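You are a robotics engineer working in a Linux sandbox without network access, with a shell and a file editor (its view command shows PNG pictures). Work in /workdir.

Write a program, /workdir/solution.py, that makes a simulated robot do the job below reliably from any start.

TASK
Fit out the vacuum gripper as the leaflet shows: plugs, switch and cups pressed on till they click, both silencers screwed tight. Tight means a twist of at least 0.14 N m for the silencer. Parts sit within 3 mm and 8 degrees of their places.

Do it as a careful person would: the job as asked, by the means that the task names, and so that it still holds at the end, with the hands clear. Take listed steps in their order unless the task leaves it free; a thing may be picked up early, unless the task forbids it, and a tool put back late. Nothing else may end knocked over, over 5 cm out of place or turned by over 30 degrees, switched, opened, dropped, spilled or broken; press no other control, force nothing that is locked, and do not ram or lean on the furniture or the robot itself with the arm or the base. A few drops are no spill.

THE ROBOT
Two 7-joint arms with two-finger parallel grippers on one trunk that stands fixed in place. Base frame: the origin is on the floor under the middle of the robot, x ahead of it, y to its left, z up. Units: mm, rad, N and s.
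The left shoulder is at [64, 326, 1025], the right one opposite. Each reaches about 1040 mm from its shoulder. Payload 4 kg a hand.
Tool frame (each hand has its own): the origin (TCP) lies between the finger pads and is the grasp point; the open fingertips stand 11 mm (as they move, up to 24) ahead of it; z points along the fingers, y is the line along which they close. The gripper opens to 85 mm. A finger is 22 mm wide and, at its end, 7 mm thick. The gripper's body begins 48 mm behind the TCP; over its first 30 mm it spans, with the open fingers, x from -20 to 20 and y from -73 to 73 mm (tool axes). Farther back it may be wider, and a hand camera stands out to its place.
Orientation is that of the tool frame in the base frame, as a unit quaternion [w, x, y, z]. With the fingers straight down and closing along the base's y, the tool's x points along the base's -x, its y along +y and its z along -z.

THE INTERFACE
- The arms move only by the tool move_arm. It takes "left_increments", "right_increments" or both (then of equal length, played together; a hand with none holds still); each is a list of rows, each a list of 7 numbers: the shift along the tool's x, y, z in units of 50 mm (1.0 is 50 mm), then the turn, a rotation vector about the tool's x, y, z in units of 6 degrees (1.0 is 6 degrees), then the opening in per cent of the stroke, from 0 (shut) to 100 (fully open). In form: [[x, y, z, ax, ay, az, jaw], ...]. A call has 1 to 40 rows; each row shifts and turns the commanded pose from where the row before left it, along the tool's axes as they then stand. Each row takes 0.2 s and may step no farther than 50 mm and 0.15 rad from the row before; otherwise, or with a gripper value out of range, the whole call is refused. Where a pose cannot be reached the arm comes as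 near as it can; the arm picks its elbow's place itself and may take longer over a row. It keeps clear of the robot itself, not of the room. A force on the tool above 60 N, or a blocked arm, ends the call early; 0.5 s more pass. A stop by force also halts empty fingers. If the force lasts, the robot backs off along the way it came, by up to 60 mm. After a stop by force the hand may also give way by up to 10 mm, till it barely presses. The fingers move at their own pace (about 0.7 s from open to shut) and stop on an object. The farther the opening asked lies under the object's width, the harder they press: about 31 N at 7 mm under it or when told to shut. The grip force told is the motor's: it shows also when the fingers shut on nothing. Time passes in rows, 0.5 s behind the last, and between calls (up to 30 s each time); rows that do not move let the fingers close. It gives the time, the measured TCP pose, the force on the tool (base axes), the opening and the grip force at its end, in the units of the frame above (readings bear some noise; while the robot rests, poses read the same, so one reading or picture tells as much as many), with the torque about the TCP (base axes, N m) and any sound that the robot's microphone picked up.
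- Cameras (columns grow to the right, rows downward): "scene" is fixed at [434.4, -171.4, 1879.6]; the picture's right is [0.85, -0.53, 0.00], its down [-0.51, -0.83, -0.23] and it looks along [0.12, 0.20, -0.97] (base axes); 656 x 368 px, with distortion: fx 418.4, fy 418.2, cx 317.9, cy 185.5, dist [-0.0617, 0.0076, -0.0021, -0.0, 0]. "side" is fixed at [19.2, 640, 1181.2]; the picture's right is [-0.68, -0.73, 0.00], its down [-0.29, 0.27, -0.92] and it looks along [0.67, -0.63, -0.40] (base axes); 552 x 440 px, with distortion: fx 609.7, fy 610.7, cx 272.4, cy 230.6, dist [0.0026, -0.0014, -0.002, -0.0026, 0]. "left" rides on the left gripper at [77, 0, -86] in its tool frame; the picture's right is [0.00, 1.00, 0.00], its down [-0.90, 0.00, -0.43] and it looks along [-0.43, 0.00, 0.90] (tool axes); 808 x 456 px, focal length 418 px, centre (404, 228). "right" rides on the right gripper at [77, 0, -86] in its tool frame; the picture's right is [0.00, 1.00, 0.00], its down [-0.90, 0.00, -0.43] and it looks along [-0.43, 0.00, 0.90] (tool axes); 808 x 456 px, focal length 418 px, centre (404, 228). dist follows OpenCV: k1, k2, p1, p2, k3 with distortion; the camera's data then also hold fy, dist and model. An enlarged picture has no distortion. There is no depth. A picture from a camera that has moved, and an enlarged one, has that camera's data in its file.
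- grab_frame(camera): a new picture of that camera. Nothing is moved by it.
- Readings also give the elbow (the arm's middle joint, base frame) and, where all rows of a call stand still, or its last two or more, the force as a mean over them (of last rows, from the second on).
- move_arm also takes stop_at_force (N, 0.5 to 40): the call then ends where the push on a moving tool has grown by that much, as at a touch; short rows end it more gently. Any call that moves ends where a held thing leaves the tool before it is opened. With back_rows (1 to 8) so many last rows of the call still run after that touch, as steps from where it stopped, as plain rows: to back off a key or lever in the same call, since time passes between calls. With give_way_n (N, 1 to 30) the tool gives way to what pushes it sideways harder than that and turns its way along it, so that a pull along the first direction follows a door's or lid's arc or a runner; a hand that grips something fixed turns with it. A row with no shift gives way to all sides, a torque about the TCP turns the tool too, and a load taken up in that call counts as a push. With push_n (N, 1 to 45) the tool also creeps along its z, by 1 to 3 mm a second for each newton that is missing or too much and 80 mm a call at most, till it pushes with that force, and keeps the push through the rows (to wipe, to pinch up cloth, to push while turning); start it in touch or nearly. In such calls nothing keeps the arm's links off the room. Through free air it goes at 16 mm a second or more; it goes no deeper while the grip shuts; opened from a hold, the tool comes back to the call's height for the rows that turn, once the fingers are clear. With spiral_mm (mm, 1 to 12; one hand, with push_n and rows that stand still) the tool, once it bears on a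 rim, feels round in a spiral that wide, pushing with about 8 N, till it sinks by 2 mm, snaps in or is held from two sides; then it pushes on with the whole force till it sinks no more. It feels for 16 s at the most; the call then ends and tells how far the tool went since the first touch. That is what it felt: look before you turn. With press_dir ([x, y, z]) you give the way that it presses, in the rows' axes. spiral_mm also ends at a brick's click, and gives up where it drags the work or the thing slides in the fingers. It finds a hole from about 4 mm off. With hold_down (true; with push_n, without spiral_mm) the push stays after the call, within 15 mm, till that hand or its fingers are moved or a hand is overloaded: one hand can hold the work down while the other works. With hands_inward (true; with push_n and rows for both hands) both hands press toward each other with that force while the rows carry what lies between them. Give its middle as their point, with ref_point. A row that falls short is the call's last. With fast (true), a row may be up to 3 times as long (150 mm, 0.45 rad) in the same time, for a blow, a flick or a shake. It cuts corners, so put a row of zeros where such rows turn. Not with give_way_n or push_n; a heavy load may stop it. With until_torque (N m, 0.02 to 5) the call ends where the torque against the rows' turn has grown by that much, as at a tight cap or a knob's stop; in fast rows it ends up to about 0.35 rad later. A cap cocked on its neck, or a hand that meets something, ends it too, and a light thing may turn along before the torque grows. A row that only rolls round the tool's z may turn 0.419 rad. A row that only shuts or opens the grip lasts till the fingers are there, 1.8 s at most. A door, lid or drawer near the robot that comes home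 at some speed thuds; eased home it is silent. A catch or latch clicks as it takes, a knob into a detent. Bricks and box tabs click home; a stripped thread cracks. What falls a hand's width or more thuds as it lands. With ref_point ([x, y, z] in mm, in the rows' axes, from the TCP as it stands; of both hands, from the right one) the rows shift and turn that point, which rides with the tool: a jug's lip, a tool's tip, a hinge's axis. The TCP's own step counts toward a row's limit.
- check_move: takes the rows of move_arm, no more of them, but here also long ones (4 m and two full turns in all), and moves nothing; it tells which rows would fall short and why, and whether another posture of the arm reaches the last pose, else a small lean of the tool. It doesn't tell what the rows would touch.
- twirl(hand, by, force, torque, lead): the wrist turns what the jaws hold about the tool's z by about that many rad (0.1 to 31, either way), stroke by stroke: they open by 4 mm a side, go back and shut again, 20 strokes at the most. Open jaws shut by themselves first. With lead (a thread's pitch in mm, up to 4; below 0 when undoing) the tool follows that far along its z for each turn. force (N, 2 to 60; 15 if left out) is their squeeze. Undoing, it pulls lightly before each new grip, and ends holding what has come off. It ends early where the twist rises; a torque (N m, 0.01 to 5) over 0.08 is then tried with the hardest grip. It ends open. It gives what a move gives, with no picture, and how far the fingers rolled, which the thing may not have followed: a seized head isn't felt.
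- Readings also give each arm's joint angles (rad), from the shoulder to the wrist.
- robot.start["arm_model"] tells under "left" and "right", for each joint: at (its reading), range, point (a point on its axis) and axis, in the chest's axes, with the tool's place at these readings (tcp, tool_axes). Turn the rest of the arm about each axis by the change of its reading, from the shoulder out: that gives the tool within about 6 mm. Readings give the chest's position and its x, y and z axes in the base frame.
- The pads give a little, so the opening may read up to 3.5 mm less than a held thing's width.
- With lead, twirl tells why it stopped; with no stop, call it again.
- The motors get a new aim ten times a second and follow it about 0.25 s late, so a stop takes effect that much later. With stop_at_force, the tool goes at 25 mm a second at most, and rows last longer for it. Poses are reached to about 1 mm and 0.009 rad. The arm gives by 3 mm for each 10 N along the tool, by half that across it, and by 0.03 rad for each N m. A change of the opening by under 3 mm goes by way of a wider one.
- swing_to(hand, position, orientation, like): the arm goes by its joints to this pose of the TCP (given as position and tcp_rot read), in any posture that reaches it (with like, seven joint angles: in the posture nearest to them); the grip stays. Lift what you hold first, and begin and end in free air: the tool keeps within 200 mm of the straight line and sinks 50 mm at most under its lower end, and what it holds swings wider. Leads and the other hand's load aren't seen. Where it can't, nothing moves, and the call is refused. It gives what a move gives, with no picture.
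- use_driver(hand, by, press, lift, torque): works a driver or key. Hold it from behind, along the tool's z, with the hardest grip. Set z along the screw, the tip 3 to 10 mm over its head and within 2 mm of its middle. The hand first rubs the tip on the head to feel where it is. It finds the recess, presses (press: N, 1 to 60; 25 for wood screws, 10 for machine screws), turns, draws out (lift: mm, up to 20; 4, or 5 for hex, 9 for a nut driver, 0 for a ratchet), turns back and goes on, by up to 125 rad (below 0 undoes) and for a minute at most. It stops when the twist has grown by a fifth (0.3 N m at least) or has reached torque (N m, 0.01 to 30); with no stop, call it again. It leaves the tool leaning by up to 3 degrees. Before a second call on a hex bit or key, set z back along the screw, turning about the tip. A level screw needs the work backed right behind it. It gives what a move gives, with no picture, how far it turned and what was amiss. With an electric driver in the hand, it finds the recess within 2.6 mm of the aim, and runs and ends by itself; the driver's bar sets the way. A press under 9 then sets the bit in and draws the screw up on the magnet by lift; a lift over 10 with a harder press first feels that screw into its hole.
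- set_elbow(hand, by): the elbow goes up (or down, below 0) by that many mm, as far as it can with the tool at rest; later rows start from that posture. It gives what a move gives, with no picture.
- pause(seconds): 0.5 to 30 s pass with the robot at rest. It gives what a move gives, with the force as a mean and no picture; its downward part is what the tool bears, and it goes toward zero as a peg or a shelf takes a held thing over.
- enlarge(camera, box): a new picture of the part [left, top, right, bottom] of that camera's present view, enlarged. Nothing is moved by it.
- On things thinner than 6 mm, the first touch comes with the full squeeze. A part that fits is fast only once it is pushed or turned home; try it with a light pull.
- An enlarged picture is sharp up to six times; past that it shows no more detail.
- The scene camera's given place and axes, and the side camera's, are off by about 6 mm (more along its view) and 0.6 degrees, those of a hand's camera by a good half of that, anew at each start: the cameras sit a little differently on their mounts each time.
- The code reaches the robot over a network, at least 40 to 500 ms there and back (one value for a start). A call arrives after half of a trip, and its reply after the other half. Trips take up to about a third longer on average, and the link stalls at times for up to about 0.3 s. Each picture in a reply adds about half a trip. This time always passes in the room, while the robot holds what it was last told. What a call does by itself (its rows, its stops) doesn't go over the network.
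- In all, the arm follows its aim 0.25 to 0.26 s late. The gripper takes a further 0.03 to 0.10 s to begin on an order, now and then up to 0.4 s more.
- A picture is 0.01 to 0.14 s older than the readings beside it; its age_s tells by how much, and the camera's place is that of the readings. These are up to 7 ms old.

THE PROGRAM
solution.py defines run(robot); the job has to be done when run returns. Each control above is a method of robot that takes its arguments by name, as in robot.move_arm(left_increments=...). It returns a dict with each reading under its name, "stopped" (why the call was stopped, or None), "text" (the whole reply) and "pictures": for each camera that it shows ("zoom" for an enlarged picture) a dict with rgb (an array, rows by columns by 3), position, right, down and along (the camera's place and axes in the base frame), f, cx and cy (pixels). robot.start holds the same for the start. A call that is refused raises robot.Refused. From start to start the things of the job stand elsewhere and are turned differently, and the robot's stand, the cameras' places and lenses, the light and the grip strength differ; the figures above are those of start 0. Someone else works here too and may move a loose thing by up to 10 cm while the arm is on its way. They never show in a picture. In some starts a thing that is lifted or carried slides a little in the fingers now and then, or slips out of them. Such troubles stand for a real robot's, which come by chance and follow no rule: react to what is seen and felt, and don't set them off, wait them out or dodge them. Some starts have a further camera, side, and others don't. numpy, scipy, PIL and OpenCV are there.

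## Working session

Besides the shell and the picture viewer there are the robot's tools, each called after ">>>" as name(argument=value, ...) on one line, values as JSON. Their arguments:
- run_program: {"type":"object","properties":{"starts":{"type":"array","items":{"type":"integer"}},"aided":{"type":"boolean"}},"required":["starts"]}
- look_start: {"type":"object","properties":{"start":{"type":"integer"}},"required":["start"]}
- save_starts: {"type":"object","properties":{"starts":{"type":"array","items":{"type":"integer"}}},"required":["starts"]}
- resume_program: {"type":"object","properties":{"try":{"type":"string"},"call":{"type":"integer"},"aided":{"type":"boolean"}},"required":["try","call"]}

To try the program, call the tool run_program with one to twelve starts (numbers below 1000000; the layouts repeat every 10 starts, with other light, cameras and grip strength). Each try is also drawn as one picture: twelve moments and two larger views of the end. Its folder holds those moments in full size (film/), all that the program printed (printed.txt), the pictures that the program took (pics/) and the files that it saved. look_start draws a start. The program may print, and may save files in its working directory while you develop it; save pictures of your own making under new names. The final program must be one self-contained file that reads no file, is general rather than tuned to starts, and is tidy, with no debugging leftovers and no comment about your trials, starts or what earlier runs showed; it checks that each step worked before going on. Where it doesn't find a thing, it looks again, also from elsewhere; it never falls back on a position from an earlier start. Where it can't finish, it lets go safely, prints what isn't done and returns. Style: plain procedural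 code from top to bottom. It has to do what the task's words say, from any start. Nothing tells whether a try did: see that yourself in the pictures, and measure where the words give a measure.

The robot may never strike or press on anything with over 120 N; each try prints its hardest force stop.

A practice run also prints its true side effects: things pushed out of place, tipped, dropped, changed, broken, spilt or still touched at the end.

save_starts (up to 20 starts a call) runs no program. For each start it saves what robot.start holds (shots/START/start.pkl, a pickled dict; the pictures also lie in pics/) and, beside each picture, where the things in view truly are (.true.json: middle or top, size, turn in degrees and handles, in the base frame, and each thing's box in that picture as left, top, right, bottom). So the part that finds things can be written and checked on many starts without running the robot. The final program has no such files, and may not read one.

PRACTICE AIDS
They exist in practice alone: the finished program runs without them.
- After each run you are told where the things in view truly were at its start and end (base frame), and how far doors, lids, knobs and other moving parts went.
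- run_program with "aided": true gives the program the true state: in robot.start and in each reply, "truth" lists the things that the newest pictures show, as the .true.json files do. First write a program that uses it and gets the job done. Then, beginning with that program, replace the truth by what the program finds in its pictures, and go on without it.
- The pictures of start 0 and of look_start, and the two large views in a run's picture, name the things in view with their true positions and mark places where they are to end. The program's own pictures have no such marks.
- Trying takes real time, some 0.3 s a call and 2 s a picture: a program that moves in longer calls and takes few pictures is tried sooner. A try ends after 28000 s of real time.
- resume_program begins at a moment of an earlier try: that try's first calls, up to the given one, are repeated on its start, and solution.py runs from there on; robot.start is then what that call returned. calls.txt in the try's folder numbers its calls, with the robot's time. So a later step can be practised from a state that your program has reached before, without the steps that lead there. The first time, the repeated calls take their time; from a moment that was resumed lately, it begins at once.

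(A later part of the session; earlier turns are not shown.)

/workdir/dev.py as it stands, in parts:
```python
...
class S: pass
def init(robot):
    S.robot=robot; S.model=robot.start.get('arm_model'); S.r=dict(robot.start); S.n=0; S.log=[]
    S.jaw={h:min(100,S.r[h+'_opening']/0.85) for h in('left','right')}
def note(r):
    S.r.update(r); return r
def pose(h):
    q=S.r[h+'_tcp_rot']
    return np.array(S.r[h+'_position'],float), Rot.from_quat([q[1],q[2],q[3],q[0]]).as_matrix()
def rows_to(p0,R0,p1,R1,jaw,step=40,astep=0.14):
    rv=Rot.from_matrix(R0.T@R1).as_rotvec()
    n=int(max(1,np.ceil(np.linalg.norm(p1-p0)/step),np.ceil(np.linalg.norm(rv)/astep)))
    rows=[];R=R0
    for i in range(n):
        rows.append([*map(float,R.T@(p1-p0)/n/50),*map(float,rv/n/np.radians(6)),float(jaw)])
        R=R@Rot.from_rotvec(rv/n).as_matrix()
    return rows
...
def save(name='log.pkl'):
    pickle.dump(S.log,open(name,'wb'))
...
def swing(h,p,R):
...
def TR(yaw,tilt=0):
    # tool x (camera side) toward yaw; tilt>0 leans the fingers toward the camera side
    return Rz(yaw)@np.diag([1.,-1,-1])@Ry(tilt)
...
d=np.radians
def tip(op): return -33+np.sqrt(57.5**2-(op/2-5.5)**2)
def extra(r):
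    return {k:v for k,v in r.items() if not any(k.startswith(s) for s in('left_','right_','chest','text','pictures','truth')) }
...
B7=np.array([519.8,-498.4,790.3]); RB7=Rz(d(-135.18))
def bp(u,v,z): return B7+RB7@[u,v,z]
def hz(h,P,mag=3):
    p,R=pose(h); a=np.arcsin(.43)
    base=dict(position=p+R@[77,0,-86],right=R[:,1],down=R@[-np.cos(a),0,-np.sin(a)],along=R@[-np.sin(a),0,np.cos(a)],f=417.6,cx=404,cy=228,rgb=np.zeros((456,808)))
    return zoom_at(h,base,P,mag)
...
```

```bash
mkdir -p /workdir/src; cd /workdir; cat > dev2.py <<'E'
exec_dummy=None
CMD={}; NN={}
def sync(h):
    CMD[h]=pose(h); NN[h]=1
def show(h,r,tag=''):
    p,R=pose(h); q=RB7.T@(p-B7)
    e={k:v for k,v in extra(r).items() if 'allow' not in k and k!='t' and v is not None}
    print(f"  {tag:10s} t{r['t']:.1f} uvz",np.round(q,1),'d',np.round(RB7.T@(p-CMD[h][0]),1),'F',np.round(RB7.T@r.get(h+'_mean force',r[h+'_ft_force']),1),'T',r[h+'_wrist_torque'],'op',r[h+'_opening'],r[h+'_finger_force'],e)
def move(h,p,R=None,jaw=None,step=40,still=1,tag='move',astep=0.14,**kw):
    p0,R0=CMD[h]
    if R is None:R=R0
    if jaw is not None:S.jaw[h]=jaw
    rows=rows_to(p0,R0,np.array(p,float),R,S.jaw[h],step,astep)+[[0]*6+[float(S.jaw[h])]]*still
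    for i in range(0,len(rows),40):
        r=note(S.robot.move_arm(**{h+'_increments':rows[i:i+40]},**kw))
    CMD[h]=(np.array(p,float),R); show(h,r,tag)
    if r['stopped'] or 'push_n' in kw: sync(h)
    else:
        f=np.linalg.norm(r[h+'_ft_force'])
        if f<3 and still:
            NN[h]+=1; g=1/min(NN[h],4); pm,Rm=pose(h)
            CMD[h]=(p+g*(pm-p),R@Rot.from_rotvec(g*Rot.from_matrix(R.T@Rm).as_rotvec()).as_matrix())
    return r
def stay(h,n=2,jaw=None,tag='stay',**kw):
    if jaw is not None:S.jaw[h]=jaw
    r=note(S.robot.move_arm(**{h+'_increments':[[0]*6+[float(S.jaw[h])]]*n},**kw)); show(h,r,tag)
    if r['stopped'] or 'push_n' in kw: sync(h)
    return r
def truth(name,near):
    T=[t for t in S.r['truth'] if name in t['name']] if isinstance(S.r['truth'],list) else [t for t in S.r['truth']['things'] if name in t['name']]
    if not T: print('   no truth',name); return None
    t=min(T,key=lambda t:np.linalg.norm(np.array(t['centre'][:2])-near[:2]))
    print('   truth',name,np.round(RB7.T@(np.array(t['centre'])-B7),1),{k:t[k] for k in t if k in('tilt','yaw','size','foot_top_z')})
    return t
def shot(cam,box=None,tag=''):
    r=S.robot.grab_frame(camera=cam) if box is None else S.robot.enlarge(camera=cam,box=[int(b) for b in box])
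    if 'truth' in r: S.r['truth']=r['truth']
    pic=dict(r['pictures'][cam if box is None else 'zoom'])
    pic['tag']=tag; pic['cam']=cam; pic['truth']=r.get('truth')
    if cam in('left','right'): pic['tool']=pose(cam); pic['opening']=S.r[cam+'_opening']
    S.log.append(pic)
    return pic
def TC(yaw,tilt=0): return RB7@TR(d(yaw),d(tilt))
def take(h,name,uv,dia,ztip,yaw=90,tilt=0,squeeze=0):
    R=TC(yaw,tilt); P=bp(*uv,-50)
    move(h,P+[0,0,170],R,jaw=(dia+14)/.85); shot(h)
    t=truth(name,P); P[:2]=t['centre'][:2]; z=ztip+tip(dia)
    move(h,P+[0,0,z+45]); move(h,P+[0,0,z],step=20)
    stay(h,jaw=squeeze,tag='grip'); g=pose(h)[0]-P
    move(h,P+[0,0,170],step=25); hz(h,pose(h)[0]+[0,0,-15],2.5); t=truth(name,pose(h)[0])
    return g
def hover(h,name,g,uv,z,yaw=90):
    R=TC(yaw); move(h,bp(*uv,130),R); move(h,bp(*uv,z+8)+[0,0,g[2]]); hz(h,bp(*uv,z+10),2.5)
    t=truth(name,pose(h)[0]); off=np.array(t['centre'])-pose(h)[0]; off[2]=0
    return bp(*uv,0)+[0,0,g[2]]-off
def leave(h,name,dia,uv):
    stay(h,jaw=(dia+12)/.85,tag='open'); p=CMD[h][0]; move(h,p+[0,0,70],step=25); shot(h); truth(name,bp(*uv,0)); move(h,bp(*uv,130))
E
cat > ex.py <<'E'
def insert(h,name,g,uv,ztop,dia,push,yaw=90,deep=14):
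    P=hover(h,name,g,uv,ztop,yaw)
    move(h,P+[0,0,ztop+3],tag='above')
    r=move(h,P+[0,0,ztop-deep],step=5,stop_at_force=5,tag='touch')
    r=stay(h,3,push_n=10,spiral_mm=3,tag='spiral')
    for f in push: r=stay(h,5,push_n=f,tag='push%d'%f)
    hz(h,bp(*uv,ztop+10),2.5); truth(name,pose(h)[0])
def run(robot):
    init(robot); h='right'
    swing('left',[400,400,1100],TR(0.2)); swing(h,[450,-350,1050],TR(d(-45))); sync(h)
    print('PLUG'); g=take(h,'plug',(324,108),16,14); insert(h,'plug',g,(50,-50),14,16,(15,20,25,30,40)); leave(h,'plug',16,(50,-50))
    print('PIN'); g=take(h,'pin',(-322,111),12,22); insert(h,'pin',g,(-104,0),16,12,(20,30),deep=18); leave(h,'pin',12,(-104,0))
    print('CART'); g=take(h,'cart',(29,-155),14,31); insert(h,'cart',g,(15,48),26,14,(20,30,40),deep=28); leave(h,'cart',14,(15,48))
    print('SLEEVE'); g=take(h,'sleeve',(-116,-194),21,12); insert(h,'sleeve',g,(100,-52),42,21,(15,),deep=44); leave(h,'sleeve',21,(100,-52))
    print('CUP'); g=take(h,'cup',(-224,-136),39,14); insert(h,'cup',g,(100,-52),42,39,(15,20,30,40),deep=14); leave(h,'cup',39,(100,-52))
    print('SIL'); g=take(h,'silencer',(-353,-176),30,22); insert(h,'silencer',g,(15,48),26,30,(),deep=14)
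    for k in range(3):
        r=note(robot.twirl(hand=h,by=3,lead=1.5,torque=0.16)); sync(h); show(h,r,'twirl'); print(r['text'][-600:] if k==0 else '')
        shot(h); truth('silencer',pose(h)[0])
    leave(h,'silencer',30,(15,48))
    save()
E
cat dev.py dev2.py ex.py > solution.py
```

```text
(no output)
```

>>> run_program(starts=[7], aided=true)

```text
start 7: the program ran to its end; ended at 339 s after 132 calls; force stops 1, the hardest at 64 N; side effects: none; picture: runs/009_start7/film.png
truly, at the start (base frame, mm): spacer sleeve middle [637.0, -200.0, 755.0], turned 45.0 degrees; spacer sleeve middle [465.0, -279.0, 755.0], turned 9.0 degrees; spacer sleeve middle [376.0, -555.0, 755.0], turned -179.0 degrees; spacer sleeve middle [173.0, -715.0, 755.0], turned -156.0 degrees; pump cartridge middle [599.0, -374.0, 766.0], turned 159.0 degrees; locating pin middle [391.0, -484.0, 763.0], turned 117.0 degrees; pump cartridge middle [390.0, -409.0, 766.0], turned -23.0 degrees; locating pin middle [826.0, -350.0, 763.0], turned -10.0 degrees; suction cup middle [446.0, -395.0, 757.0], turned -123.0 degrees; suction cup middle [583.0, -244.0, 757.0], turned 123.0 degrees; suction cup middle [472.0, -704.0, 757.0], turned -11.0 degrees; suction cup middle [328.0, -398.0, 757.0], turned -80.0 degrees; silencer middle [646.0, -125.0, 762.0], turned 117.0 degrees; blanking plug middle [366.0, -803.0, 755.0], turned -42.0 degrees; silencer middle [237.0, -587.0, 762.0], turned -46.0 degrees; blanking plug middle [295.0, -859.0, 755.0], turned 145.0 degrees
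truly, at the end (base frame, mm): spacer sleeve middle [637.0, -200.0, 755.0], turned 45.0 degrees; spacer sleeve middle [412.0, -533.0, 805.0], turned 10.0 degrees; spacer sleeve middle [376.0, -555.0, 755.0], turned -179.0 degrees; spacer sleeve middle [173.0, -715.0, 755.0], turned -156.0 degrees; pump cartridge middle [599.0, -374.0, 766.0], turned 159.0 degrees; locating pin middle [391.0, -484.0, 763.0], turned 117.0 degrees; pump cartridge middle [543.0, -543.0, 816.0], turned -23.0 degrees; locating pin middle [826.0, -350.0, 763.0], turned -10.0 degrees; suction cup middle [446.0, -395.0, 757.0], turned -123.0 degrees; suction cup middle [412.0, -532.0, 837.0], turned 124.0 degrees; suction cup middle [472.0, -704.0, 757.0], turned -11.0 degrees; suction cup middle [328.0, -398.0, 757.0], turned -80.0 degrees; silencer middle [543.0, -543.0, 829.0], turned -43.0 degrees; blanking plug middle [449.0, -499.0, 807.0], turned -35.0 degrees; silencer middle [237.0, -587.0, 762.0], turned -46.0 degrees; blanking plug middle [295.0, -859.0, 755.0], turned 145.0 degrees
the row's line, as far along as the tool got"}
  spiral     t277.0 uvz [15.  47.1 60.6] d [-0.1 -0.1 -0.5] F [ 1.6 -0.3  7.5] T [-0.1, 0.14, 0.0] op 28.9 40.1 {'the right tool went since the first touch': [-0.1, 0.2, -0.5], 'stops so far': '1, the hardest at 64 N'}
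   truth silencer [15.  48.  40.7] {'size': [30.0, 30.0, 44.0], 'yaw': 115.0, 'tilt': 0, 'foot_top_z': [809.0, 853.0]}
  twirl      t295.6 uvz [15.  47.7 59.8] d [0. 0. 0.] F [-0.1  0.1 -0. ] T [-0.01, 0.01, 0.04] op 43.0 0.0 {'stops so far': '1, the hardest at 64 N', 'fingers rolled': 3.002, 'strokes': 3}
94, 0.079, 0.126, 1.602, -0.01, 1.461, 0.023]
left_elbow: [94.1, 337.5, 1444.6]
right_position: [542.8, -542.8, 850.1]
right_tcp_rot: [0.006, -0.642, 0.767, -0.005]
right_ft_force: [-0.5, 0.3, -0.4]
right_mean force: [0.13, 0.03, -0.04]
right_wrist_torque: [-0.01, 0.01, 0.04]
right_opening: 43.0
right_finger_force: 0.0
right_joint angles: [-0.148, 0.726, 0.461, 1.524, -0.375, 0.965, -1.028]
right_elbow: [340.7, -376.9, 1338.2]
chest position: [-0.0, 0.0, 1024.8]
chest axes: [[1.0, 0.0, 0.0], [0.0, 1.0, 0.0], [0.0, 0.0, 1.0]]
stops so far: 1, the hardest at 64 N
fingers rolled: 3.002
strokes: 3
   truth silencer [15.  48.  39.7] {'size': [30.0, 30.0, 44.0], 'yaw': -58.0, 'tilt': 0, 'foot_top_z': [808.0, 852.0]}
  twirl      t314.2 uvz [14.4 47.8 59.4] d [0. 0. 0.] F [ 0.1 -0.1  0.1] T [0.01, 0.03, -0.02] op 44.2 0.0 {'stops so far': '1, the hardest at 64 N', 'fingers rolled': 3.002, 'strokes': 3}

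   truth silencer [15.  48.  38.7] {'size': [30.0, 30.0, 44.0], 'yaw': 129.0, 'tilt': 0, 'foot_top_z': [807.0, 851.0]}
  twirl      t332.3 uvz [15.5 47.8 59. ] d [0. 0. 0.] F [ 0.1 -0.1 -0. ] T [0.02, 0.02, 0.0] op 44.2 0.0 {'stops so far': '1, the hardest at 64 N', 'fingers rolled': 3.002, 'strokes': 2}

   truth silencer [15.  48.  38.7] {'size': [30.0, 30.0, 44.0], 'yaw': -43.0, 'tilt': 0, 'foot_top_z': [807.0, 851.0]}
  open       t334.8 uvz [15.5 47.8 58.9] d [ 0.   0.  -0.1] F [-0.1 -0.   0.1] T [-0.03, 0.0, 0.01] op 42.5 0.1 {'stops so far': '1, the hardest at 64 N'}
  move       t336.5 uvz [ 15.8  48.2 128.5] d [ 0.3  0.4 -0.5] F [ 0.1 -0.5 -0.6] T [0.02, 0.01, 0.01] op 42.5 0.0 {'stops so far': '1, the hardest at 64 N'}
   truth silencer [15.  48.  38.7] {'size': [30.0, 30.0, 44.0], 'yaw': -43.0, 'tilt': 0, 'foot_top_z': [807.0, 851.0]}
  move       t338.5 uvz [ 14.4  48.  129.5] d [-0.6 -0.  -0.5] F [-0.6 -0.1 -0.7] T [0.0, -0.01, 0.02] op 42.5 0.1 {'stops so far': '1, the hardest at 64 N'}
```

```bash
cd /workdir; sed "s/'stops so far': '[^']*',\? \?//" runs/009_start7/printed.txt | cut -c1-300 | head -150
```

```text
swing left [ 400  400 1100] err [-0.6 -0.2 -0.5] [0.     0.     0.0017] stop None t 7.8 q [-0.093, 0.079, 0.126, 1.604, -0.01, 1.459, 0.021] like [-0.2   0.08  0.    1.6   0.    1.46  0.  ]
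swing right [ 450 -350 1050] err [ 0.4  0.3 -0.2] [-0.0029  0.0034  0.0023] stop None t 13.7 q [-0.056, 0.206, -0.009, 1.614, 0.007, 1.321, -0.74] like [-0.05  0.21  0.    1.61 -0.    1.32 -0.73]
PLUG
  move       t17.6 uvz [323.4 108.9 119.4] d [-0.6  0.9 -0.6] F [-0.4  0.5  0.8] T [-0.01, 0.03, 0.02] op 30.1 0.1 {}
   truth plug [323.8 107.6 -35.3] {'size': [16.0, 16.0, 30.0], 'yaw': -42.0, 'tilt': 0, 'foot_top_z': [740.0, 770.0]}
  move       t19.9 uvz [323.3 107.2  33.6] d [-0.5 -0.5  0.2] F [ 0.3 -0.6  0.1] T [-0.04, -0.03, -0.01] op 30.1 0.1 {}
  move       t21.7 uvz [323.  107.9 -12.9] d [-0.8  0.2 -1.3] F [ 0.4 -0.1 -0.1] T [0.02, -0.01, 0.02] op 30.1 0.1 {}
  grip       t23.4 uvz [323.  107.9 -12.6] d [-0.6  0.2 -0.7] F [0.3 0.  0. ] T [0.0, -0.02, 0.03] op 15.8 39.7 {}
  move       t25.8 uvz [323.2 109.3 117.5] d [-0.6  1.6 -2.5] F [ 0.6  0.4 -0.5] T [-0.02, 0.03, 0.0] op 15.8 39.8 {}
   truth plug [323.1 109.8  94.7] {'size': [16.0, 16.0, 30.0], 'yaw': -41.0, 'tilt': 0, 'foot_top_z': [870.0, 900.0]}
  move       t29.2 uvz [ 46.9 -48.3 130.7] d [-3.1  1.7  0.7] F [-0.2  0.5 -0.1] T [0.0, -0.01, 0.03] op 15.8 39.4 {}
  move       t30.7 uvz [ 48.9 -49.1  59.6] d [-1.1  0.9  0.2] F [0.7 0.  0.1] T [0.0, 0.0, 0.01] op 15.8 39.6 {}
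   truth plug [ 48.5 -48.8  37.7] {'size': [16.0, 16.0, 30.0], 'yaw': -42.0, 'tilt': 0, 'foot_top_z': [813.0, 843.0]}
  above      t32.7 uvz [ 49.5 -49.5  54.5] d [-0.9  0.8  0.1] F [0.4 0.  0.2] T [0.0, -0.02, 0.0] op 15.8 40.0 {}
  touch      t34.7 uvz [ 50.4 -50.   39.6] d [-0.1  0.2  2.2] F [-0.4 -0.1  1.1] T [0.04, -0.02, -0.01] op 15.8 40.4 {'stopped': "stopped in row 5 (right hand): the force on the tool changed by as much as was asked; the commanded pose now lies on the row's line, as far along as the tool got", 'heard
  spiral     t52.3 uvz [ 50.2 -49.9  39.7] d [-0.1  0.1  0.1] F [-1.  -2.1  8. ] T [0.04, 0.11, -0.01] op 15.8 39.0 {'the right tool went since the first touch': [0.2, -0.1, 0.2]}
  push15     t54.3 uvz [ 50.3 -50.   39.6] d [ 0.1 -0.1 -0.1] F [ 4.9 -5.3 13.8] T [0.1, 0.2, 0.04] op 15.8 40.4 {}
  push20     t56.2 uvz [ 50.3 -50.   39.5] d [ 0.   0.  -0.1] F [ 4.9 -6.8 19.4] T [0.03, 0.26, -0.02] op 15.8 40.0 {}
  push25     t58.1 uvz [ 50.2 -50.2  39.5] d [-0.1 -0.2  0. ] F [ 5.4 -8.2 24.1] T [0.03, 0.21, 0.03] op 15.7 40.0 {}
  push30     t60.1 uvz [ 50.2 -50.   39.2] d [-0.   0.1 -0.3] F [ 6.2 -9.9 29.6] T [0.06, 0.23, 0.0] op 15.7 39.5 {}
  push40     t62.0 uvz [ 50.1 -49.3  37.9] d [-0.1  0.7 -1.3] F [  7.3 -11.5  37.5] T [0.12, 0.38, -0.01] op 15.7 39.8 {'heard': 'pop'}
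   truth plug [ 50.6 -49.5  16.7] {'size': [16.0, 16.0, 30.0], 'yaw': -35.0, 'tilt': 0, 'foot_top_z': [792.0, 822.0]}
  open       t65.1 uvz [ 50.1 -49.1  37.9] d [0.1 0.2 0. ] F [0.1 0.  0. ] T [-0.02, -0.04, -0.02] op 28.3 0.1 {}
  move       t66.8 uvz [ 49.2 -48.6  89.4] d [ -0.9   0.7 -18.5] F [-1.3 -0.1  0.9] T [0.02, 0.01, 0.01] op 28.3 0.0 {}
   truth plug [ 50.6 -49.5  16.7] {'size': [16.0, 16.0, 30.0], 'yaw': -35.0, 'tilt': 0, 'foot_top_z': [792.0, 822.0]}
  move       t68.8 uvz [ 50.4 -49.  122. ] d [ 0.4  1.  -8. ] F [-0.4 -0.1  0.3] T [-0.01, 0.01, -0.02] op 28.3 0.0 {}
PIN
  move       t72.6 uvz [-267.1   86.8  115.5] d [ 54.9 -24.2  -4.5] F [ 0.6 -0.1 -0.7] T [0.0, 0.03, 0.0] op 26.5 0.0 {'right hand out of reach, approached as far as the arm can': 'row 10 (row 10: joint 4 at its end (1 is at the shoulder); short by 26.0 mm and 0.0 rad)'}
   truth pin [-321.8  110.6  -27.3] {'size': [12.0, 12.0, 46.0], 'yaw': -10.0, 'tilt': 0, 'foot_top_z': [740.0, 786.0]}
  move       t74.8 uvz [-280.7   92.    39.9] d [ 41.1 -18.6  -1.6] F [0.1 0.1 0.4] T [-0.03, 0.01, 0.02] op 26.5 0.1 {}
  move       t76.6 uvz [-290.4   95.9   -5.9] d [ 31.4 -14.7  -2.4] F [ 0.5 -0.2  0.4] T [0.03, -0.01, -0.02] op 26.5 0.2 {}
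  grip       t78.3 uvz [-290.5   95.8   -6.1] d [ 23.5 -11.1  -2. ] F [ 0.  -0.3  0.1] T [-0.02, -0.02, 0.0] op 0.2 32.5 {}
  move       t79.8 uvz [-290.3   96.2    6.3] d [  31.5  -14.4 -113.7] F [-0.3 -0.7  0. ] T [0.01, -0.01, -0.03] op 0.2 32.5 {'right hand out of reach, approached as far as the arm can': 'row 1 (row 1: joint 4 at its end (1 is at the shoulder); short by 13.0 mm and 0.0 rad)'}
   truth pin [-321.8  110.6  -27.3] {'size': [12.0, 12.0, 46.0], 'yaw': -10.0, 'tilt': 0, 'foot_top_z': [740.0, 786.0]}
  move       t83.9 uvz [-79.5 -11.9  41.1] d [ 24.5 -11.9 -88.9] F [0.3 0.3 0.7] T [-0.02, 0.0, -0.03] op 0.2 32.4 {}
  move       t85.4 uvz [-81.4  -9.9  23.4] d [ 22.6  -9.9 -44.5] F [ 16.4 -13.7  43. ] T [0.08, 0.43, 0.09] op 0.2 32.5 {}
   truth pin [  81.2 -101.   -27.3] {'size': [12.0, 12.0, 46.0], 'yaw': 117.0, 'tilt': 0, 'foot_top_z': [740.0, 786.0]}
  above      t87.4 uvz [-81.6  -9.8  23.9] d [ 184.9 -100.9  -39. ] F [ 0.6 -2.8  3.4] T [0.07, 0.0, 0.03] op 0.2 32.4 {'stopped': 'stopped in row 2 (right hand): the force on the tool passed its limit at 64 N (the readings are from after the stop); the commanded pose is now the measured one', 'stop
  touch      t90.1 uvz [-81.6  -8.7  24. ] d [185.  -99.8 -17.9] F [ 0.8 -1.8  3.8] T [-0.02, 0.01, 0.04] op 0.2 32.7 {'stopped': "stopped in row 2 (right hand): the force on the tool changed by as much as was asked; the commanded pose now lies on the row's line, as far along as the tool got", 'stop
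  spiral     t98.6 uvz [-78.9 -17.3  23.9] d [ 2.6 -8.5 -0.1] F [ 1.8 -0.8  7.9] T [-0.2, -0.04, -0.09] op 0.2 31.9 {'the right tool went since the first touch': [-7.8, 4.0, -0.1], }
  push20     t100.5 uvz [-79.1 -17.4  23.8] d [-0.1 -0.1 -0.1] F [ 6.7 -1.2 18.8] T [-0.22, -0.02, -0.08] op 0.2 32.4 {}
  push30     t102.5 uvz [-79.1 -17.5  23.7] d [-0.1 -0.1 -0.1] F [ 8.7 -3.9 29.1] T [-0.3, -0.03, -0.08] op 0.2 31.6 {}
   truth pin [  81.2 -101.   -27.3] {'size': [12.0, 12.0, 46.0], 'yaw': 117.0, 'tilt': 0, 'foot_top_z': [740.0, 786.0]}
  open       t105.7 uvz [-77.4 -17.6  24.2] d [ 1.7 -0.1  0.5] F [ 3.1 -2.   2.5] T [0.08, -0.04, 0.05] op 23.4 0.1 {}
  move       t107.5 uvz [-81.7 -21.9  75. ] d [ -2.5  -4.4 -18.7] F [ 0.3  0.  -0.4] T [-0.02, 0.02, -0.04] op 24.4 0.1 {}
   truth pin [  81.2 -101.   -27.3] {'size': [12.0, 12.0, 46.0], 'yaw': 117.0, 'tilt': 0, 'foot_top_z': [740.0, 786.0]}
  move       t109.7 uvz [-103.1   -1.5  120.2] d [ 0.9 -1.5 -9.8] F [ 0.4 -0.6  1. ] T [0.02, 0.0, -0.01] op 24.4 0.1 {}
CART
  move       t112.0 uvz [  30.7 -154.4  115.1] d [ 1.7  0.6 -4.9] F [0.4 0.4 0.1] T [0.01, -0.01, -0.04] op 28.0 0.0 {}
   truth cart [  29.1 -154.9  -24.3] {'size': [14.0, 14.0, 52.0], 'yaw': -23.0, 'tilt': 0, 'foot_top_z': [740.0, 792.0]}
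  move       t114.2 uvz [  28.9 -156.3   46.1] d [-0.1 -1.4 -4.4] F [0.9 0.4 0.1] T [-0.01, -0.03, -0.03] op 28.0 0.0 {}
  move       t116.0 uvz [  28.7 -154.7    3.9] d [-0.4  0.2 -1.6] F [-0.   0.6  0.3] T [-0.01, -0.01, 0.0] op 28.0 0.0 {}
  grip       t117.5 uvz [  28.7 -154.8    4. ] d [-0.3  0.  -1.1] F [-0.1 -0.2 -0. ] T [-0.01, 0.01, 0.01] op 14.1 40.3 {}
  move       t119.8 uvz [  29.1 -154.2  118.8] d [-0.   0.7 -1.2] F [0.6 0.  0.1] T [-0.04, -0.03, 0.0] op 14.1 39.7 {}
   truth cart [  29.1 -154.9   90.7] {'size': [14.0, 14.0, 52.0], 'yaw': -23.0, 'tilt': 0, 'foot_top_z': [855.0, 907.0]}
  move       t122.8 uvz [ 14.1  49.8 128. ] d [-0.9  1.8 -2. ] F [ 0.1 -0.4 -0.3] T [-0.01, -0.03, 0.03] op 14.1 39.7 {}
  move       t124.3 uvz [13.6 49.1 87.3] d [-1.4  1.1 -0.7] F [-0.4  0.6 -0.3] T [-0.02, 0.02, 0.02] op 14.1 40.3 {}
   truth cart [13.6 49.4 58.7] {'size': [14.0, 14.0, 52.0], 'yaw': -23.0, 'tilt': 1, 'foot_top_z': [823.0, 875.0]}
  above      t126.3 uvz [13.3 48.3 82.6] d [-1.7  0.5 -0.4] F [-0.7 -1.  -0.1] T [0.02, -0.03, -0.01] op 14.1 39.7 {}
  touch      t127.9 uvz [14.3 48.1 77.8] d [-0.7  0.3 25.8] F [ 1.4 -0.3  0.5] T [0.0, 0.04, 0.02] op 14.1 39.9 {'stopped': "stopped in row 3 (right hand): the force on the tool changed by as much as was asked; the commanded pose now lies on the row's line, as far along as the tool got", 'stopped in
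  spiral     t137.2 uvz [15.4 46.9 54.2] d [  1.1  -1.2 -23.6] F [1.8 0.3 6.3] T [-0.02, 0.03, 0.01] op 14.1 40.1 {'stopped': 'stopped in row 3 (right hand): it sank and bears again, or is held from two sides; the commanded pose is now the measured one', 'the right tool went since the first touch': 
  push20     t139.2 uvz [15.5 48.1 53.7] d [ 0.1  1.3 -0.5] F [ 2.3 -4.3 16.3] T [0.07, 0.25, 0.0] op 14.1 39.9 {}
  push30     t141.1 uvz [15.4 48.1 52.5] d [-0.1 -0.  -1.2] F [ 3.5 -7.1 26.8] T [-0.01, 0.23, 0.0] op 14.1 39.3 {}
  push40     t143.0 uvz [15.6 49.1 50.2] d [ 0.2  0.9 -2.3] F [ 4.4 -9.9 36.7] T [0.03, 0.4, -0.03] op 14.1 39.9 {}
   truth cart [15.  48.  25.7] {'size': [14.0, 14.0, 52.0], 'yaw': -23.0, 'tilt': 1, 'foot_top_z': [790.0, 842.0]}
  open       t146.0 uvz [15.6 48.9 50.4] d [ 0.  -0.1  0.2] F [-0.1 -0.2  0. ] T [-0.03, 0.01, 0.01] op 26.2 0.1 {}
  move       t147.8 uvz [13.9 47.5 95.8] d [ -1.7  -1.6 -24.4] F [-0.3 -0.  -1. ] T [0.02, 0.01, -0.01] op 26.2 0.0 {}
   truth cart [15.  48.  25.7] {'size': [14.0, 14.0, 52.0], 'yaw': -23.0, 'tilt': 0, 'foot_top_z': [790.0, 842.0]}
  move       t149.7 uvz [ 14.2  47.4 117.5] d [ -0.8  -0.6 -12.5] F [-0.4 -0.1 -0.5] T [-0.01, 0.0, -0.02] op 26.2 0.0 {}
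SLEEVE
  move       t152.3 uvz [-116.9 -195.1  114. ] d [-0.9 -1.1 -6. ] F [ 0.1 -0.2  0.1] T [-0.03, -0.04, -0.01] op 35.5 0.1 {}
   truth sleeve [-115.8 -194.3  -35.3] {'size': [21.0, 21.0, 30.0], 'yaw': 9.0, 'tilt': 0, 'foot_top_z': [740.0, 770.0]}
  move       t154.6 uvz [-114.5 -193.7   25.3] d [ 1.3  0.6 -6. ] F [-0.1  0.2 -0.6] T [0.01, 0.03, -0.01] op 35.5 0.1 {}
  move       t156.4 uvz [-114.3 -194.6  -18. ] d [ 1.5 -0.3 -4.3] F [ 0.1  0.3 -0.7] T [-0.02, 0.01, 0.02] op 35.5 0.0 {}
  grip       t158.1 uvz [-114.4 -194.5  -17.7] d [ 1.  -0.2 -2.9] F [-0.  -0.2  0.2] T [-0.02, 0.02, 0.03] op 21.6 39.8 {}
  move       t160.4 uvz [-115.4 -194.6  117.5] d [ 0.4 -0.4 -2.5] F [-0.1 -0.6 -0.9] T [-0.01, 0.03, 0.01] op 21.6 39.6 {}
   truth sleeve [-115.8 -194.3   99.7] {'size': [21.0, 21.0, 30.0], 'yaw': 10.0, 'tilt': 0, 'foot_top_z': [875.0, 905.0]}
  move       t163.6 uvz [100.  -51.9 126.9] d [ 0.   0.1 -3.1] F [ 0.2 -0.6 -0.6] T [0.01, -0.04, -0.01] op 21.6 39.2 {}
  move       t165.2 uvz [100.5 -52.2  79.8] d [ 0.5 -0.2 -2.5] F [-0.4  0.6 -0.8] T [0.03, 0.01, -0.01] op 21.6 39.7 {}
   truth sleeve [100.9 -51.4  62.7] {'size': [21.0, 21.0, 30.0], 'yaw': 10.0, 'tilt': 0, 'foot_top_z': [838.0, 868.0]}
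  above      t167.2 uvz [ 99.8 -52.5  75.7] d [ 0.1  0.3 -1.6] F [-0.1  0.5  0.3] T [0.02, 0.0, -0.03] op 21.6 39.4 {}
  touch      t170.4 uvz [100.  -52.7  32.6] d [0.4 0.1 2.3] F [0.9 0.5 0.2] T [0.0, -0.02, 0.03] op 21.6 39.9 {'stopped': "stopped in row 11 (right hand): the force on the tool changed by as much as was asked; the commanded pose now lies on the row's line, as far along as the tool got", 'stopped in 
  spiral     t177.3 uvz [100.9 -52.7  32.4] d [ 0.8  0.  -0.2] F [ 0.4 -0.7  7.7] T [-0.02, -0.02, 0.01] op 21.6 39.4 {'stopped': 'stopped in row 3 (right hand): it sank and bears again, or is held from two sides; the commanded pose is now the measured one', 'the right tool went since the first touc
  push15     t179.2 uvz [100.8 -52.5  32.3] d [-0.1  0.2 -0.1] F [ 0.3 -3.1 14.1] T [0.03, 0.18, 0.01] op 21.6 40.1 {}
   truth sleeve [100.9 -51.4  14.7] {'size': [21.0, 21.0, 30.0], 'yaw': 10.0, 'tilt': 0, 'foot_top_z': [790.0, 820.0]}
  open       t181.9 uvz [100.9 -52.6  32.3] d [ 0.1 -0.1  0. ] F [-0.3 -0.1  0.2] T [-0.03, 0.0, -0.01] op 33.5 0.0 {}
  move       t183.6 uvz [102.  -53.   96.3] d [ 1.2 -0.5 -6. ] F [-0.2 -0.2  0.1] T [0.01, 0.01, -0.02] op 33.5 0.1 {}
   truth sleeve [100.9 -51.4  14.7] {'size': [21.0, 21.0, 30.0], 'yaw': 10.0, 'tilt': 0, 'foot_top_z': [790.0, 820.0]}
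  move       t185.6 uvz [101.9 -50.7 126. ] d [ 1.9  1.3 -4. ] F [ 0.8 -0.2 -0.3] T [0.01, -0.01, -0.01] op 33.5 0.0 {}
CUP
  move       t188.7 uvz [-226.4 -136.2  115.6] d [-2.4 -0.2 -4.4] F [ 0.4  0.5 -0.1] T [-0.03, 0.0, 0.01] op 53.7 0.0 {}
   truth cup [-224.2 -135.9  -33.3] {'size': [39.0, 39.0, 34.0], 'yaw': 123.0, 'tilt': 0, 'foot_top_z': [740.0, 774.0]}
  move       t191.1 uvz [-223.7 -135.1   30.2] d [ 0.5  0.8 -1.6] F [ 0.1 -0.6  0.1] T [0.01, 0.03, -0.04] op 53.7 0.1 {}
  move       t192.8 uvz [-224.2 -135.8  -14.4] d [-0.1  0.1 -1.2] F [ 0.8  0.1 -0.1] T [0.01, 0.01, 0.02] op 53.7 0.0 {}
  grip       t194.6 uvz [-224.3 -135.8  -13.9] d [-0.1  0.1 -0.4] F [-0.2  0.2  0.4] T [-0.03, 0.0, 0.03] op 37.2 39.5 {}
  move       t196.9 uvz [-224.4 -136.6  120.1] d [-0.3 -0.7  0.1] F [ 0.2  0.1 -0.3] T [-0.05, 0.02, 0.01] op 37.2 40.2 {}
   truth cup [-224.2 -135.9  100.7] {'size': [39.0, 39.0, 34.0], 'yaw': 124.0, 'tilt': 0, 'foot_top_z': [874.0, 908.0]}
  move       t200.5 uvz [101.1 -52.4 131.3] d [ 1.1 -0.4  1.3] F [ 0.4  0.6 -0.2] T [0.02, 0.05, 0.0] op 37.2 40.1 {}
  move       t202.0 uvz [101.3 -52.4  86.2] d [ 1.3 -0.4  0.1] F [ 0.1  0.  -0.4] T [0.0, 0.0, -0.02] op 37.2 39.7 {}
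   truth cup [100.9 -51.4  66.7] {'size': [39.0, 39.0, 34.0], 'yaw': 124.0, 'tilt': 0, 'foot_top_z': [840.0, 874.0]}
  above      t204.0 uvz [101.1 -53.4  81.4] d [ 0.6 -0.4  0.3] F [-0.1 -0.2  0.7] T [-0.04, 0.03, 0.04] op 37.2 40.2 {}
  touch      t206.1 uvz [100.1 -52.2  66.1] d [-0.3  0.8  2. ] F [ 1.   1.8 -1.3] T [-0.01, 0.09, -0.03] op 37.2 39.3 {'stopped': "stopped in row 5 (right hand): the force on the tool changed by as much as was asked; the commanded pose now lies on the row's line, as far along as the tool got", 'hear
  spiral     t223.6 uvz [100.1 -52.2  66. ] d [ 0.1  0.1 -0.1] F [0.6 0.4 7.4] T [-0.01, 0.11, -0.03] op 37.2 39.6 {'the right tool went since the first touch': [0.0, 0.0, -0.2], }
  push15     t225.6 uvz [100.1 -52.2  65.9] d [ 0.   0.  -0.1] F [ 1.  -2.8 13.8] T [0.05, 0.13, -0.06] op 37.2 39.8 {}
  push20     t227.5 uvz [100.1 -52.2  65.9] d [0. 0. 0.] F [ 1.  -3.7 18.8] T [0.03, 0.03, 0.03] op 37.2 39.8 {}
  push30     t229.4 uvz [100.1 -52.2  65.9] d [0. 0. 0.] F [ 1.5 -4.9 28.2] T [-0.02, 0.12, -0.01] op 37.2 40.0 {}
  push40     t231.3 uvz [100.1 -52.2  65.8] d [ 0.   0.  -0.1] F [ 2.3 -7.7 38.2] T [-0.06, 0.1, 0.01] op 37.2 39.5 {}
   truth cup [100.1 -52.2  46.7] {'size': [39.0, 39.0, 34.0], 'yaw': 124.0, 'tilt': 0, 'foot_top_z': [820.0, 854.0]}
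  open       t234.4 uvz [100.2 -52.2  65.8] d [ 0.1 -0.1  0. ] F [-0.1  0.1  0.3] T [-0.04, 0.02, 0.0] op 51.2 0.0 {}
  move       t236.1 uvz [100.4 -51.4 116.9] d [  0.3   0.7 -18.9] F [ 0.2 -0.1  0.3] T [0.0, 0.0, -0.03] op 51.2 0.1 {}
   truth cup [100.1 -52.2  46.7] {'size': [39.0, 39.0, 34.0], 'yaw': 124.0, 'tilt': 0, 'foot_top_z': [820.0, 854.0]}
  move       t238.1 uvz [100.6 -51.6 120.1] d [ 0.6  0.4 -9.9] F [ 0.1 -0.1  0.6] T [0.02, 0.0, 0.02] op 51.2 0.0 {}
SIL
  move       t241.6 uvz [-353.1 -176.9  114.2] d [-0.1 -0.9 -5.8] F [-0.1 -0.1 -0.5] T [0.02, 0.0, -0.01] op 44.1 0.0 {}
   truth silencer [-352.7 -175.9  -28.3] {'size': [30.0, 30.0, 44.0], 'yaw': 117.0, 'tilt': 0, 'foot_top_z': [740.0, 784.0]}
  move       t243.7 uvz [-352.4 -175.7   37.1] d [ 0.4  0.2 -3.6] F [ 0.8 -0.4 -0.9] T [0.01, -0.01, 0.03] op 44.1 0.1 {}
  move       t245.5 uvz [-352.  -176.2   -8. ] d [ 0.7 -0.3 -3.7] F [ 0.2 -0.1 -0.3] T [0.02, 0.03, -0.02] op 44.1 0.1 {}
  grip       t247.8 uvz [-352.  -176.    -7.6] d [ 0.5 -0.1 -2.4] F [-0.1  0.  -0. ] T [0.01, 0.0, 0.01] op 28.9 39.2 {}
  move       t250.1 uvz [-352.8 -175.6  118.7] d [-0.1  0.4 -1.3] F [-0.6 -0.1 -1.1] T [-0.02, -0.04, -0.01] op 28.9 40.8 {}
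   truth silencer [-352.7 -174.5   97.7] {'size': [30.0, 30.0, 44.0], 'yaw': 118.0, 'tilt': 0, 'foot_top_z': [866.0, 910.0]}
  move       t254.1 uvz [ 15.3  46.7 128.4] d [ 0.3 -1.3 -1.6] F [0.1 0.1 0.2] T [0.02, -0.02, -0.03] op 28.9 39.8 {}
  move       t255.6 uvz [15.  46.6 74.4] d [-0.  -1.4 -2. ] F [0.7 0.  0. ] T [0.0, 0.01, 0.01] op 28.9 39.4 {}
   truth silencer [15.  48.  53.7] {'size': [30.0, 30.0, 44.0], 'yaw': 117.0, 'tilt': 0, 'foot_top_z': [822.0, 867.0]}
  above      t257.6 uvz [14.9 46.2 70. ] d [-0.1 -0.4 -1.4] F [-1.1  0.4  0.5] T [0.02, 0.01, 0.02] op 28.9 40.0 {}
  touch      t259.5 uvz [15.1 47.3 61.1] d [0.1 0.7 6.7] F [-0.3  0.8  0.6] T [0.03, -0.01, 0.0] op 28.9 40.0 {'stopped': "stopped in row 5 (right hand): the force on the tool changed by as much as was asked; the commanded pose now lies on the row's line, as far along as the tool got", 'stopped in r
  spiral     t277.0 uvz [15.  47.1 60.6] d [-0.1 -0.1 -0.5] F [ 1.6 -0.3  7.5] T [-0.1, 0.14, 0.0] op 28.9 40.1 {'the right tool went since the first touch': [-0.1, 0.2, -0.5], }
   truth silencer [15.  48.  40.7] {'size': [30.0, 30.0, 44.0], 'yaw': 115.0, 'tilt': 0, 'foot_top_z': [809.0, 853.0]}
  twirl      t295.6 uvz [15.  47.7 59.8] d [0. 0. 0.] F [-0.1  0.1 -0. ] T [-0.01, 0.01, 0.04] op 43.0 0.0 {'fingers rolled': 3.002, 'strokes': 3}
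94, 0.079, 0.126, 1.602, -0.01, 1.461, 0.023]
left_elbow: [94.1, 337.5, 1444.6]
right_position: [542.8, -542.8, 850.1]
right_tcp_rot: [0.006, -0.642, 0.767, -0.005]
right_ft_force: [-0.5, 0.3, -0.4]
right_mean force: [0.13, 0.03, -0.04]
right_wrist_torque: [-0.01, 0.01, 0.04]
right_opening: 43.0
right_finger_force: 0.0
right_joint angles: [-0.148, 0.726, 0.461, 1.524, -0.375, 0.965, -1.028]
right_elbow: [340.7, -376.9, 1338.2]
chest position: [-0.0, 0.0, 1024.8]
chest axes: [[1.0, 0.0, 0.0], [0.0, 1.0, 0.0], [0.0, 0.0, 1.0]]
stops so far: 1, the hardest at 64 N
fingers rolled: 3.002
strokes: 3
   truth silencer [15.  48.  39.7] {'size': [30.0, 30.0, 44.0], 'yaw': -58.0, 'tilt': 0, 'foot_top_z': [808.0, 852.0]}
  twirl      t314.2 uvz [14.4 47.8 59.4] d [0. 0. 0.] F [ 0.1 -0.1  0.1] T [0.01, 0.03, -0.02] op 44.2 0.0 {'fingers rolled': 3.002, 'strokes': 3}

   truth silencer [15.  48.  38.7] {'size': [30.0, 30.0, 44.0], 'yaw': 129.0, 'tilt': 0, 'foot_top_z': [807.0, 851.0]}
  twirl      t332.3 uvz [15.5 47.8 59. ] d [0. 0. 0.] F [ 0.1 -0.1 -0. ] T [0.02, 0.02, 0.0] op 44.2 0.0 {'fingers rolled': 3.002, 'strokes': 2}
```

View /workdir/runs/009_start7/film.png

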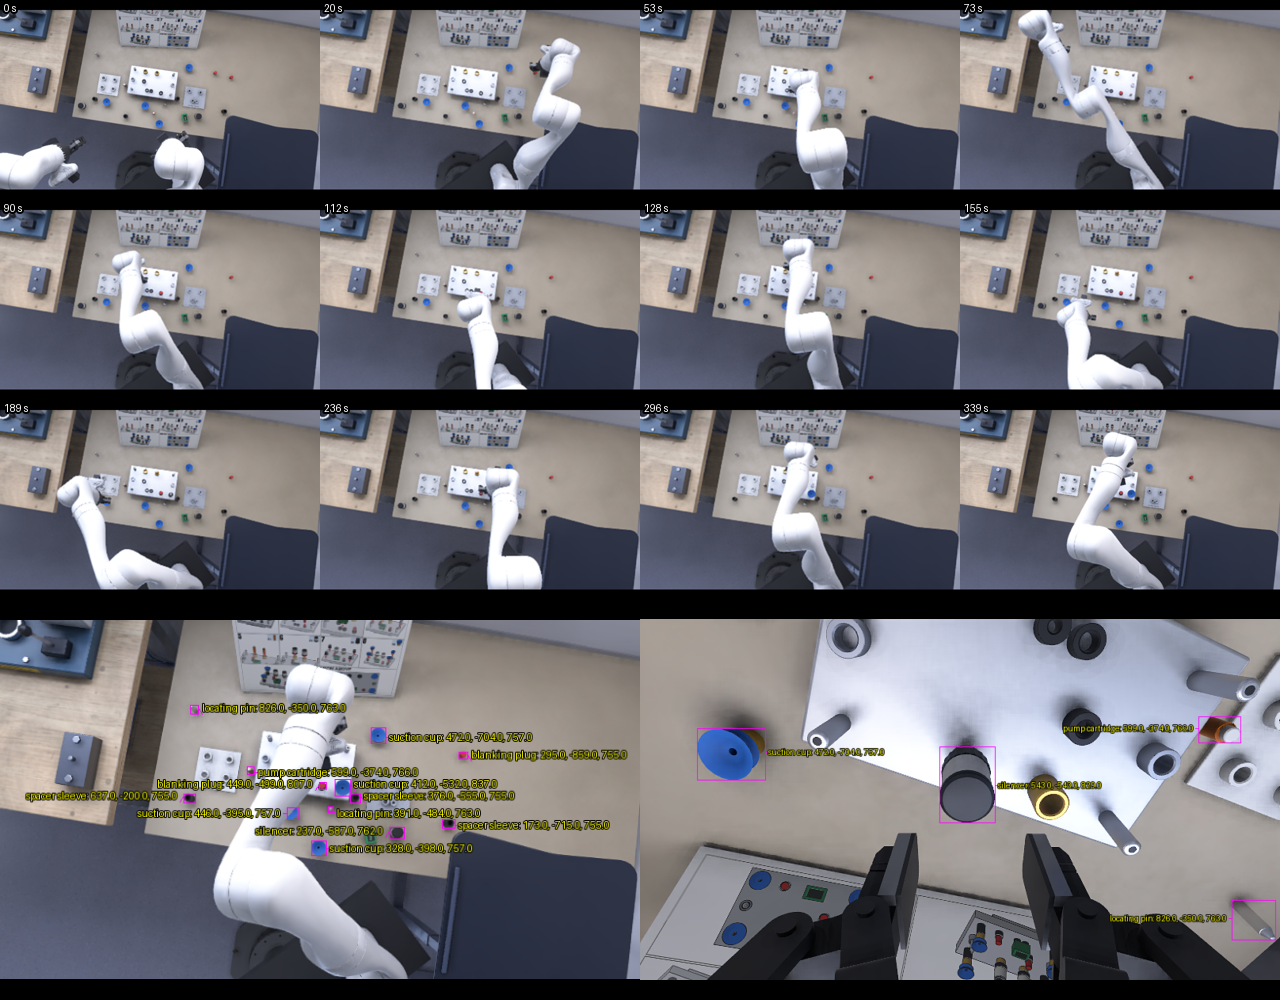

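```bash
cd /workdir; grep -n "heard" runs/009_start7/printed.txt | sed 's/\(.\{22\}\).*\(.heard[^,]*\).*/\1 \2/'; grep -n "touch  \|spiral " runs/009_start7/printed.txt | cut -c100-700; head -30 runs/009_start7/calls.txt | cut -c1-250; ls runs/009_start7 runs/009_start7/pics | head -80
```

```text
15:  touch      t34.7  'heard': 'snap'
21:  push40     t62.0  'heard': 'pop'}
102:  touch      t206. 'heard': 'snap'
 -0.01] op 15.8 40.4 {'stopped': "stopped in row 5 (right hand): the force on the tool changed by as much as was asked; the commanded pose now lies on the row's line, as far along as the tool got", 'heard': 'snap', 'stopped in row 5 (right hand)': "the force on the tool changed by as much as was asked; the commanded pose now lies on the row's line, as far along as the tool got"}
-0.01] op 15.8 39.0 {'the right tool went since the first touch': [0.2, -0.1, 0.2]}
01, 0.04] op 0.2 32.7 {'stopped': "stopped in row 2 (right hand): the force on the tool changed by as much as was asked; the commanded pose now lies on the row's line, as far along as the tool got", 'stops so far': '1, the hardest at 64 N', 'stopped in row 2 (right hand)': "the force on the tool changed by as much as was asked; the commanded pose now lies on the row's line, as far along as the tool got"}
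 -0.09] op 0.2 31.9 {'the right tool went since the first touch': [-7.8, 4.0, -0.1], 'stops so far': '1, the hardest at 64 N'}
2] op 14.1 39.9 {'stopped': "stopped in row 3 (right hand): the force on the tool changed by as much as was asked; the commanded pose now lies on the row's line, as far along as the tool got", 'stops so far': '1, the hardest at 64 N', 'stopped in row 3 (right hand)': "the force on the tool changed by as much as was asked; the commanded pose now lies on the row's line, as far along as the tool got"}
.01] op 14.1 40.1 {'stopped': 'stopped in row 3 (right hand): it sank and bears again, or is held from two sides; the commanded pose is now the measured one', 'the right tool went since the first touch': [-1.4, -0.1, 0.2], 'stops so far': '1, the hardest at 64 N', 'stopped in row 3 (right hand)': 'it sank and bears again, or is held from two sides; the commanded pose is now the measured one'}
 op 21.6 39.9 {'stopped': "stopped in row 11 (right hand): the force on the tool changed by as much as was asked; the commanded pose now lies on the row's line, as far along as the tool got", 'stops so far': '1, the hardest at 64 N', 'stopped in row 11 (right hand)': "the force on the tool changed by as much as was asked; the commanded pose now lies on the row's line, as far along as the tool got"}
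2, 0.01] op 21.6 39.4 {'stopped': 'stopped in row 3 (right hand): it sank and bears again, or is held from two sides; the commanded pose is now the measured one', 'the right tool went since the first touch': [-0.8, -0.4, 0.0], 'stops so far': '1, the hardest at 64 N', 'stopped in row 3 (right hand)': 'it sank and bears again, or is held from two sides; the commanded pose is now the measured one'}
9, -0.03] op 37.2 39.3 {'stopped': "stopped in row 5 (right hand): the force on the tool changed by as much as was asked; the commanded pose now lies on the row's line, as far along as the tool got", 'heard': 'snap', 'stops so far': '1, the hardest at 64 N', 'stopped in row 5 (right hand)': "the force on the tool changed by as much as was asked; the commanded pose now lies on the row's line, as far along as the tool got"}
-0.03] op 37.2 39.6 {'the right tool went since the first touch': [0.0, 0.0, -0.2], 'stops so far': '1, the hardest at 64 N'}
] op 28.9 40.0 {'stopped': "stopped in row 5 (right hand): the force on the tool changed by as much as was asked; the commanded pose now lies on the row's line, as far along as the tool got", 'stops so far': '1, the hardest at 64 N', 'stopped in row 5 (right hand)': "the force on the tool changed by as much as was asked; the commanded pose now lies on the row's line, as far along as the tool got"}
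.0] op 28.9 40.1 {'the right tool went since the first touch': [-0.1, 0.2, -0.5], 'stops so far': '1, the hardest at 64 N'}
1 7.8 s swing_to
2 13.7 s swing_to
3 17.6 s move_arm
4 18.0 s grab_frame
5 19.9 s move_arm
6 21.7 s move_arm
7 23.4 s move_arm
8 25.8 s move_arm
9 26.2 s enlarge
10 29.2 s move_arm
11 30.7 s move_arm
12 31.1 s enlarge
13 32.7 s move_arm
14 34.7 s move_arm
15 52.3 s move_arm
16 54.3 s move_arm
17 56.2 s move_arm
18 58.1 s move_arm
19 60.1 s move_arm
20 62.0 s move_arm
21 62.4 s enlarge
22 65.1 s move_arm
23 66.8 s move_arm
24 67.2 s grab_frame
25 68.8 s move_arm
26 72.6 s move_arm
27 73.1 s grab_frame
28 74.8 s move_arm
29 76.6 s move_arm
30 78.3 s move_arm
runs/009_start7:
calls.txt
film
film.png
log.pkl
pics
printed.txt
solution.py

runs/009_start7/pics:
000_left.json
000_left.png
000_right.json
000_right.png
000_scene.json
000_scene.png
000_side.json
000_side.png
006_right.json
006_right.png
013_zoom.json
013_zoom.png
016_zoom.json
016_zoom.png
028_zoom.json
028_zoom.png
032_right.json
032_right.png
036_right.json
036_right.png
042_zoom.json
042_zoom.png
046_zoom.json
046_zoom.png
055_zoom.json
055_zoom.png
059_right.json
059_right.png
063_right.json
063_right.png
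069_zoom.json
069_zoom.png
072_zoom.json
072_zoom.png
081_zoom.json
081_zoom.png
085_right.json
085_right.png
088_right.json
088_right.png
094_zoom.json
094_zoom.png
098_zoom.json
098_zoom.png
104_zoom.json
104_zoom.png
107_right.json
107_right.png
111_right.json
111_right.png
116_zoom.json
116_zoom.png
120_zoom.json
120_zoom.png
129_zoom.json
129_zoom.png
133_right.json
133_right.png
136_right.json
136_right.png
142_zoom.json
142_zoom.png
145_zoom.json
145_zoom.png
150_zoom.json
150_zoom.png
153_right.json
153_right.png
156_right.json
156_right.png
```

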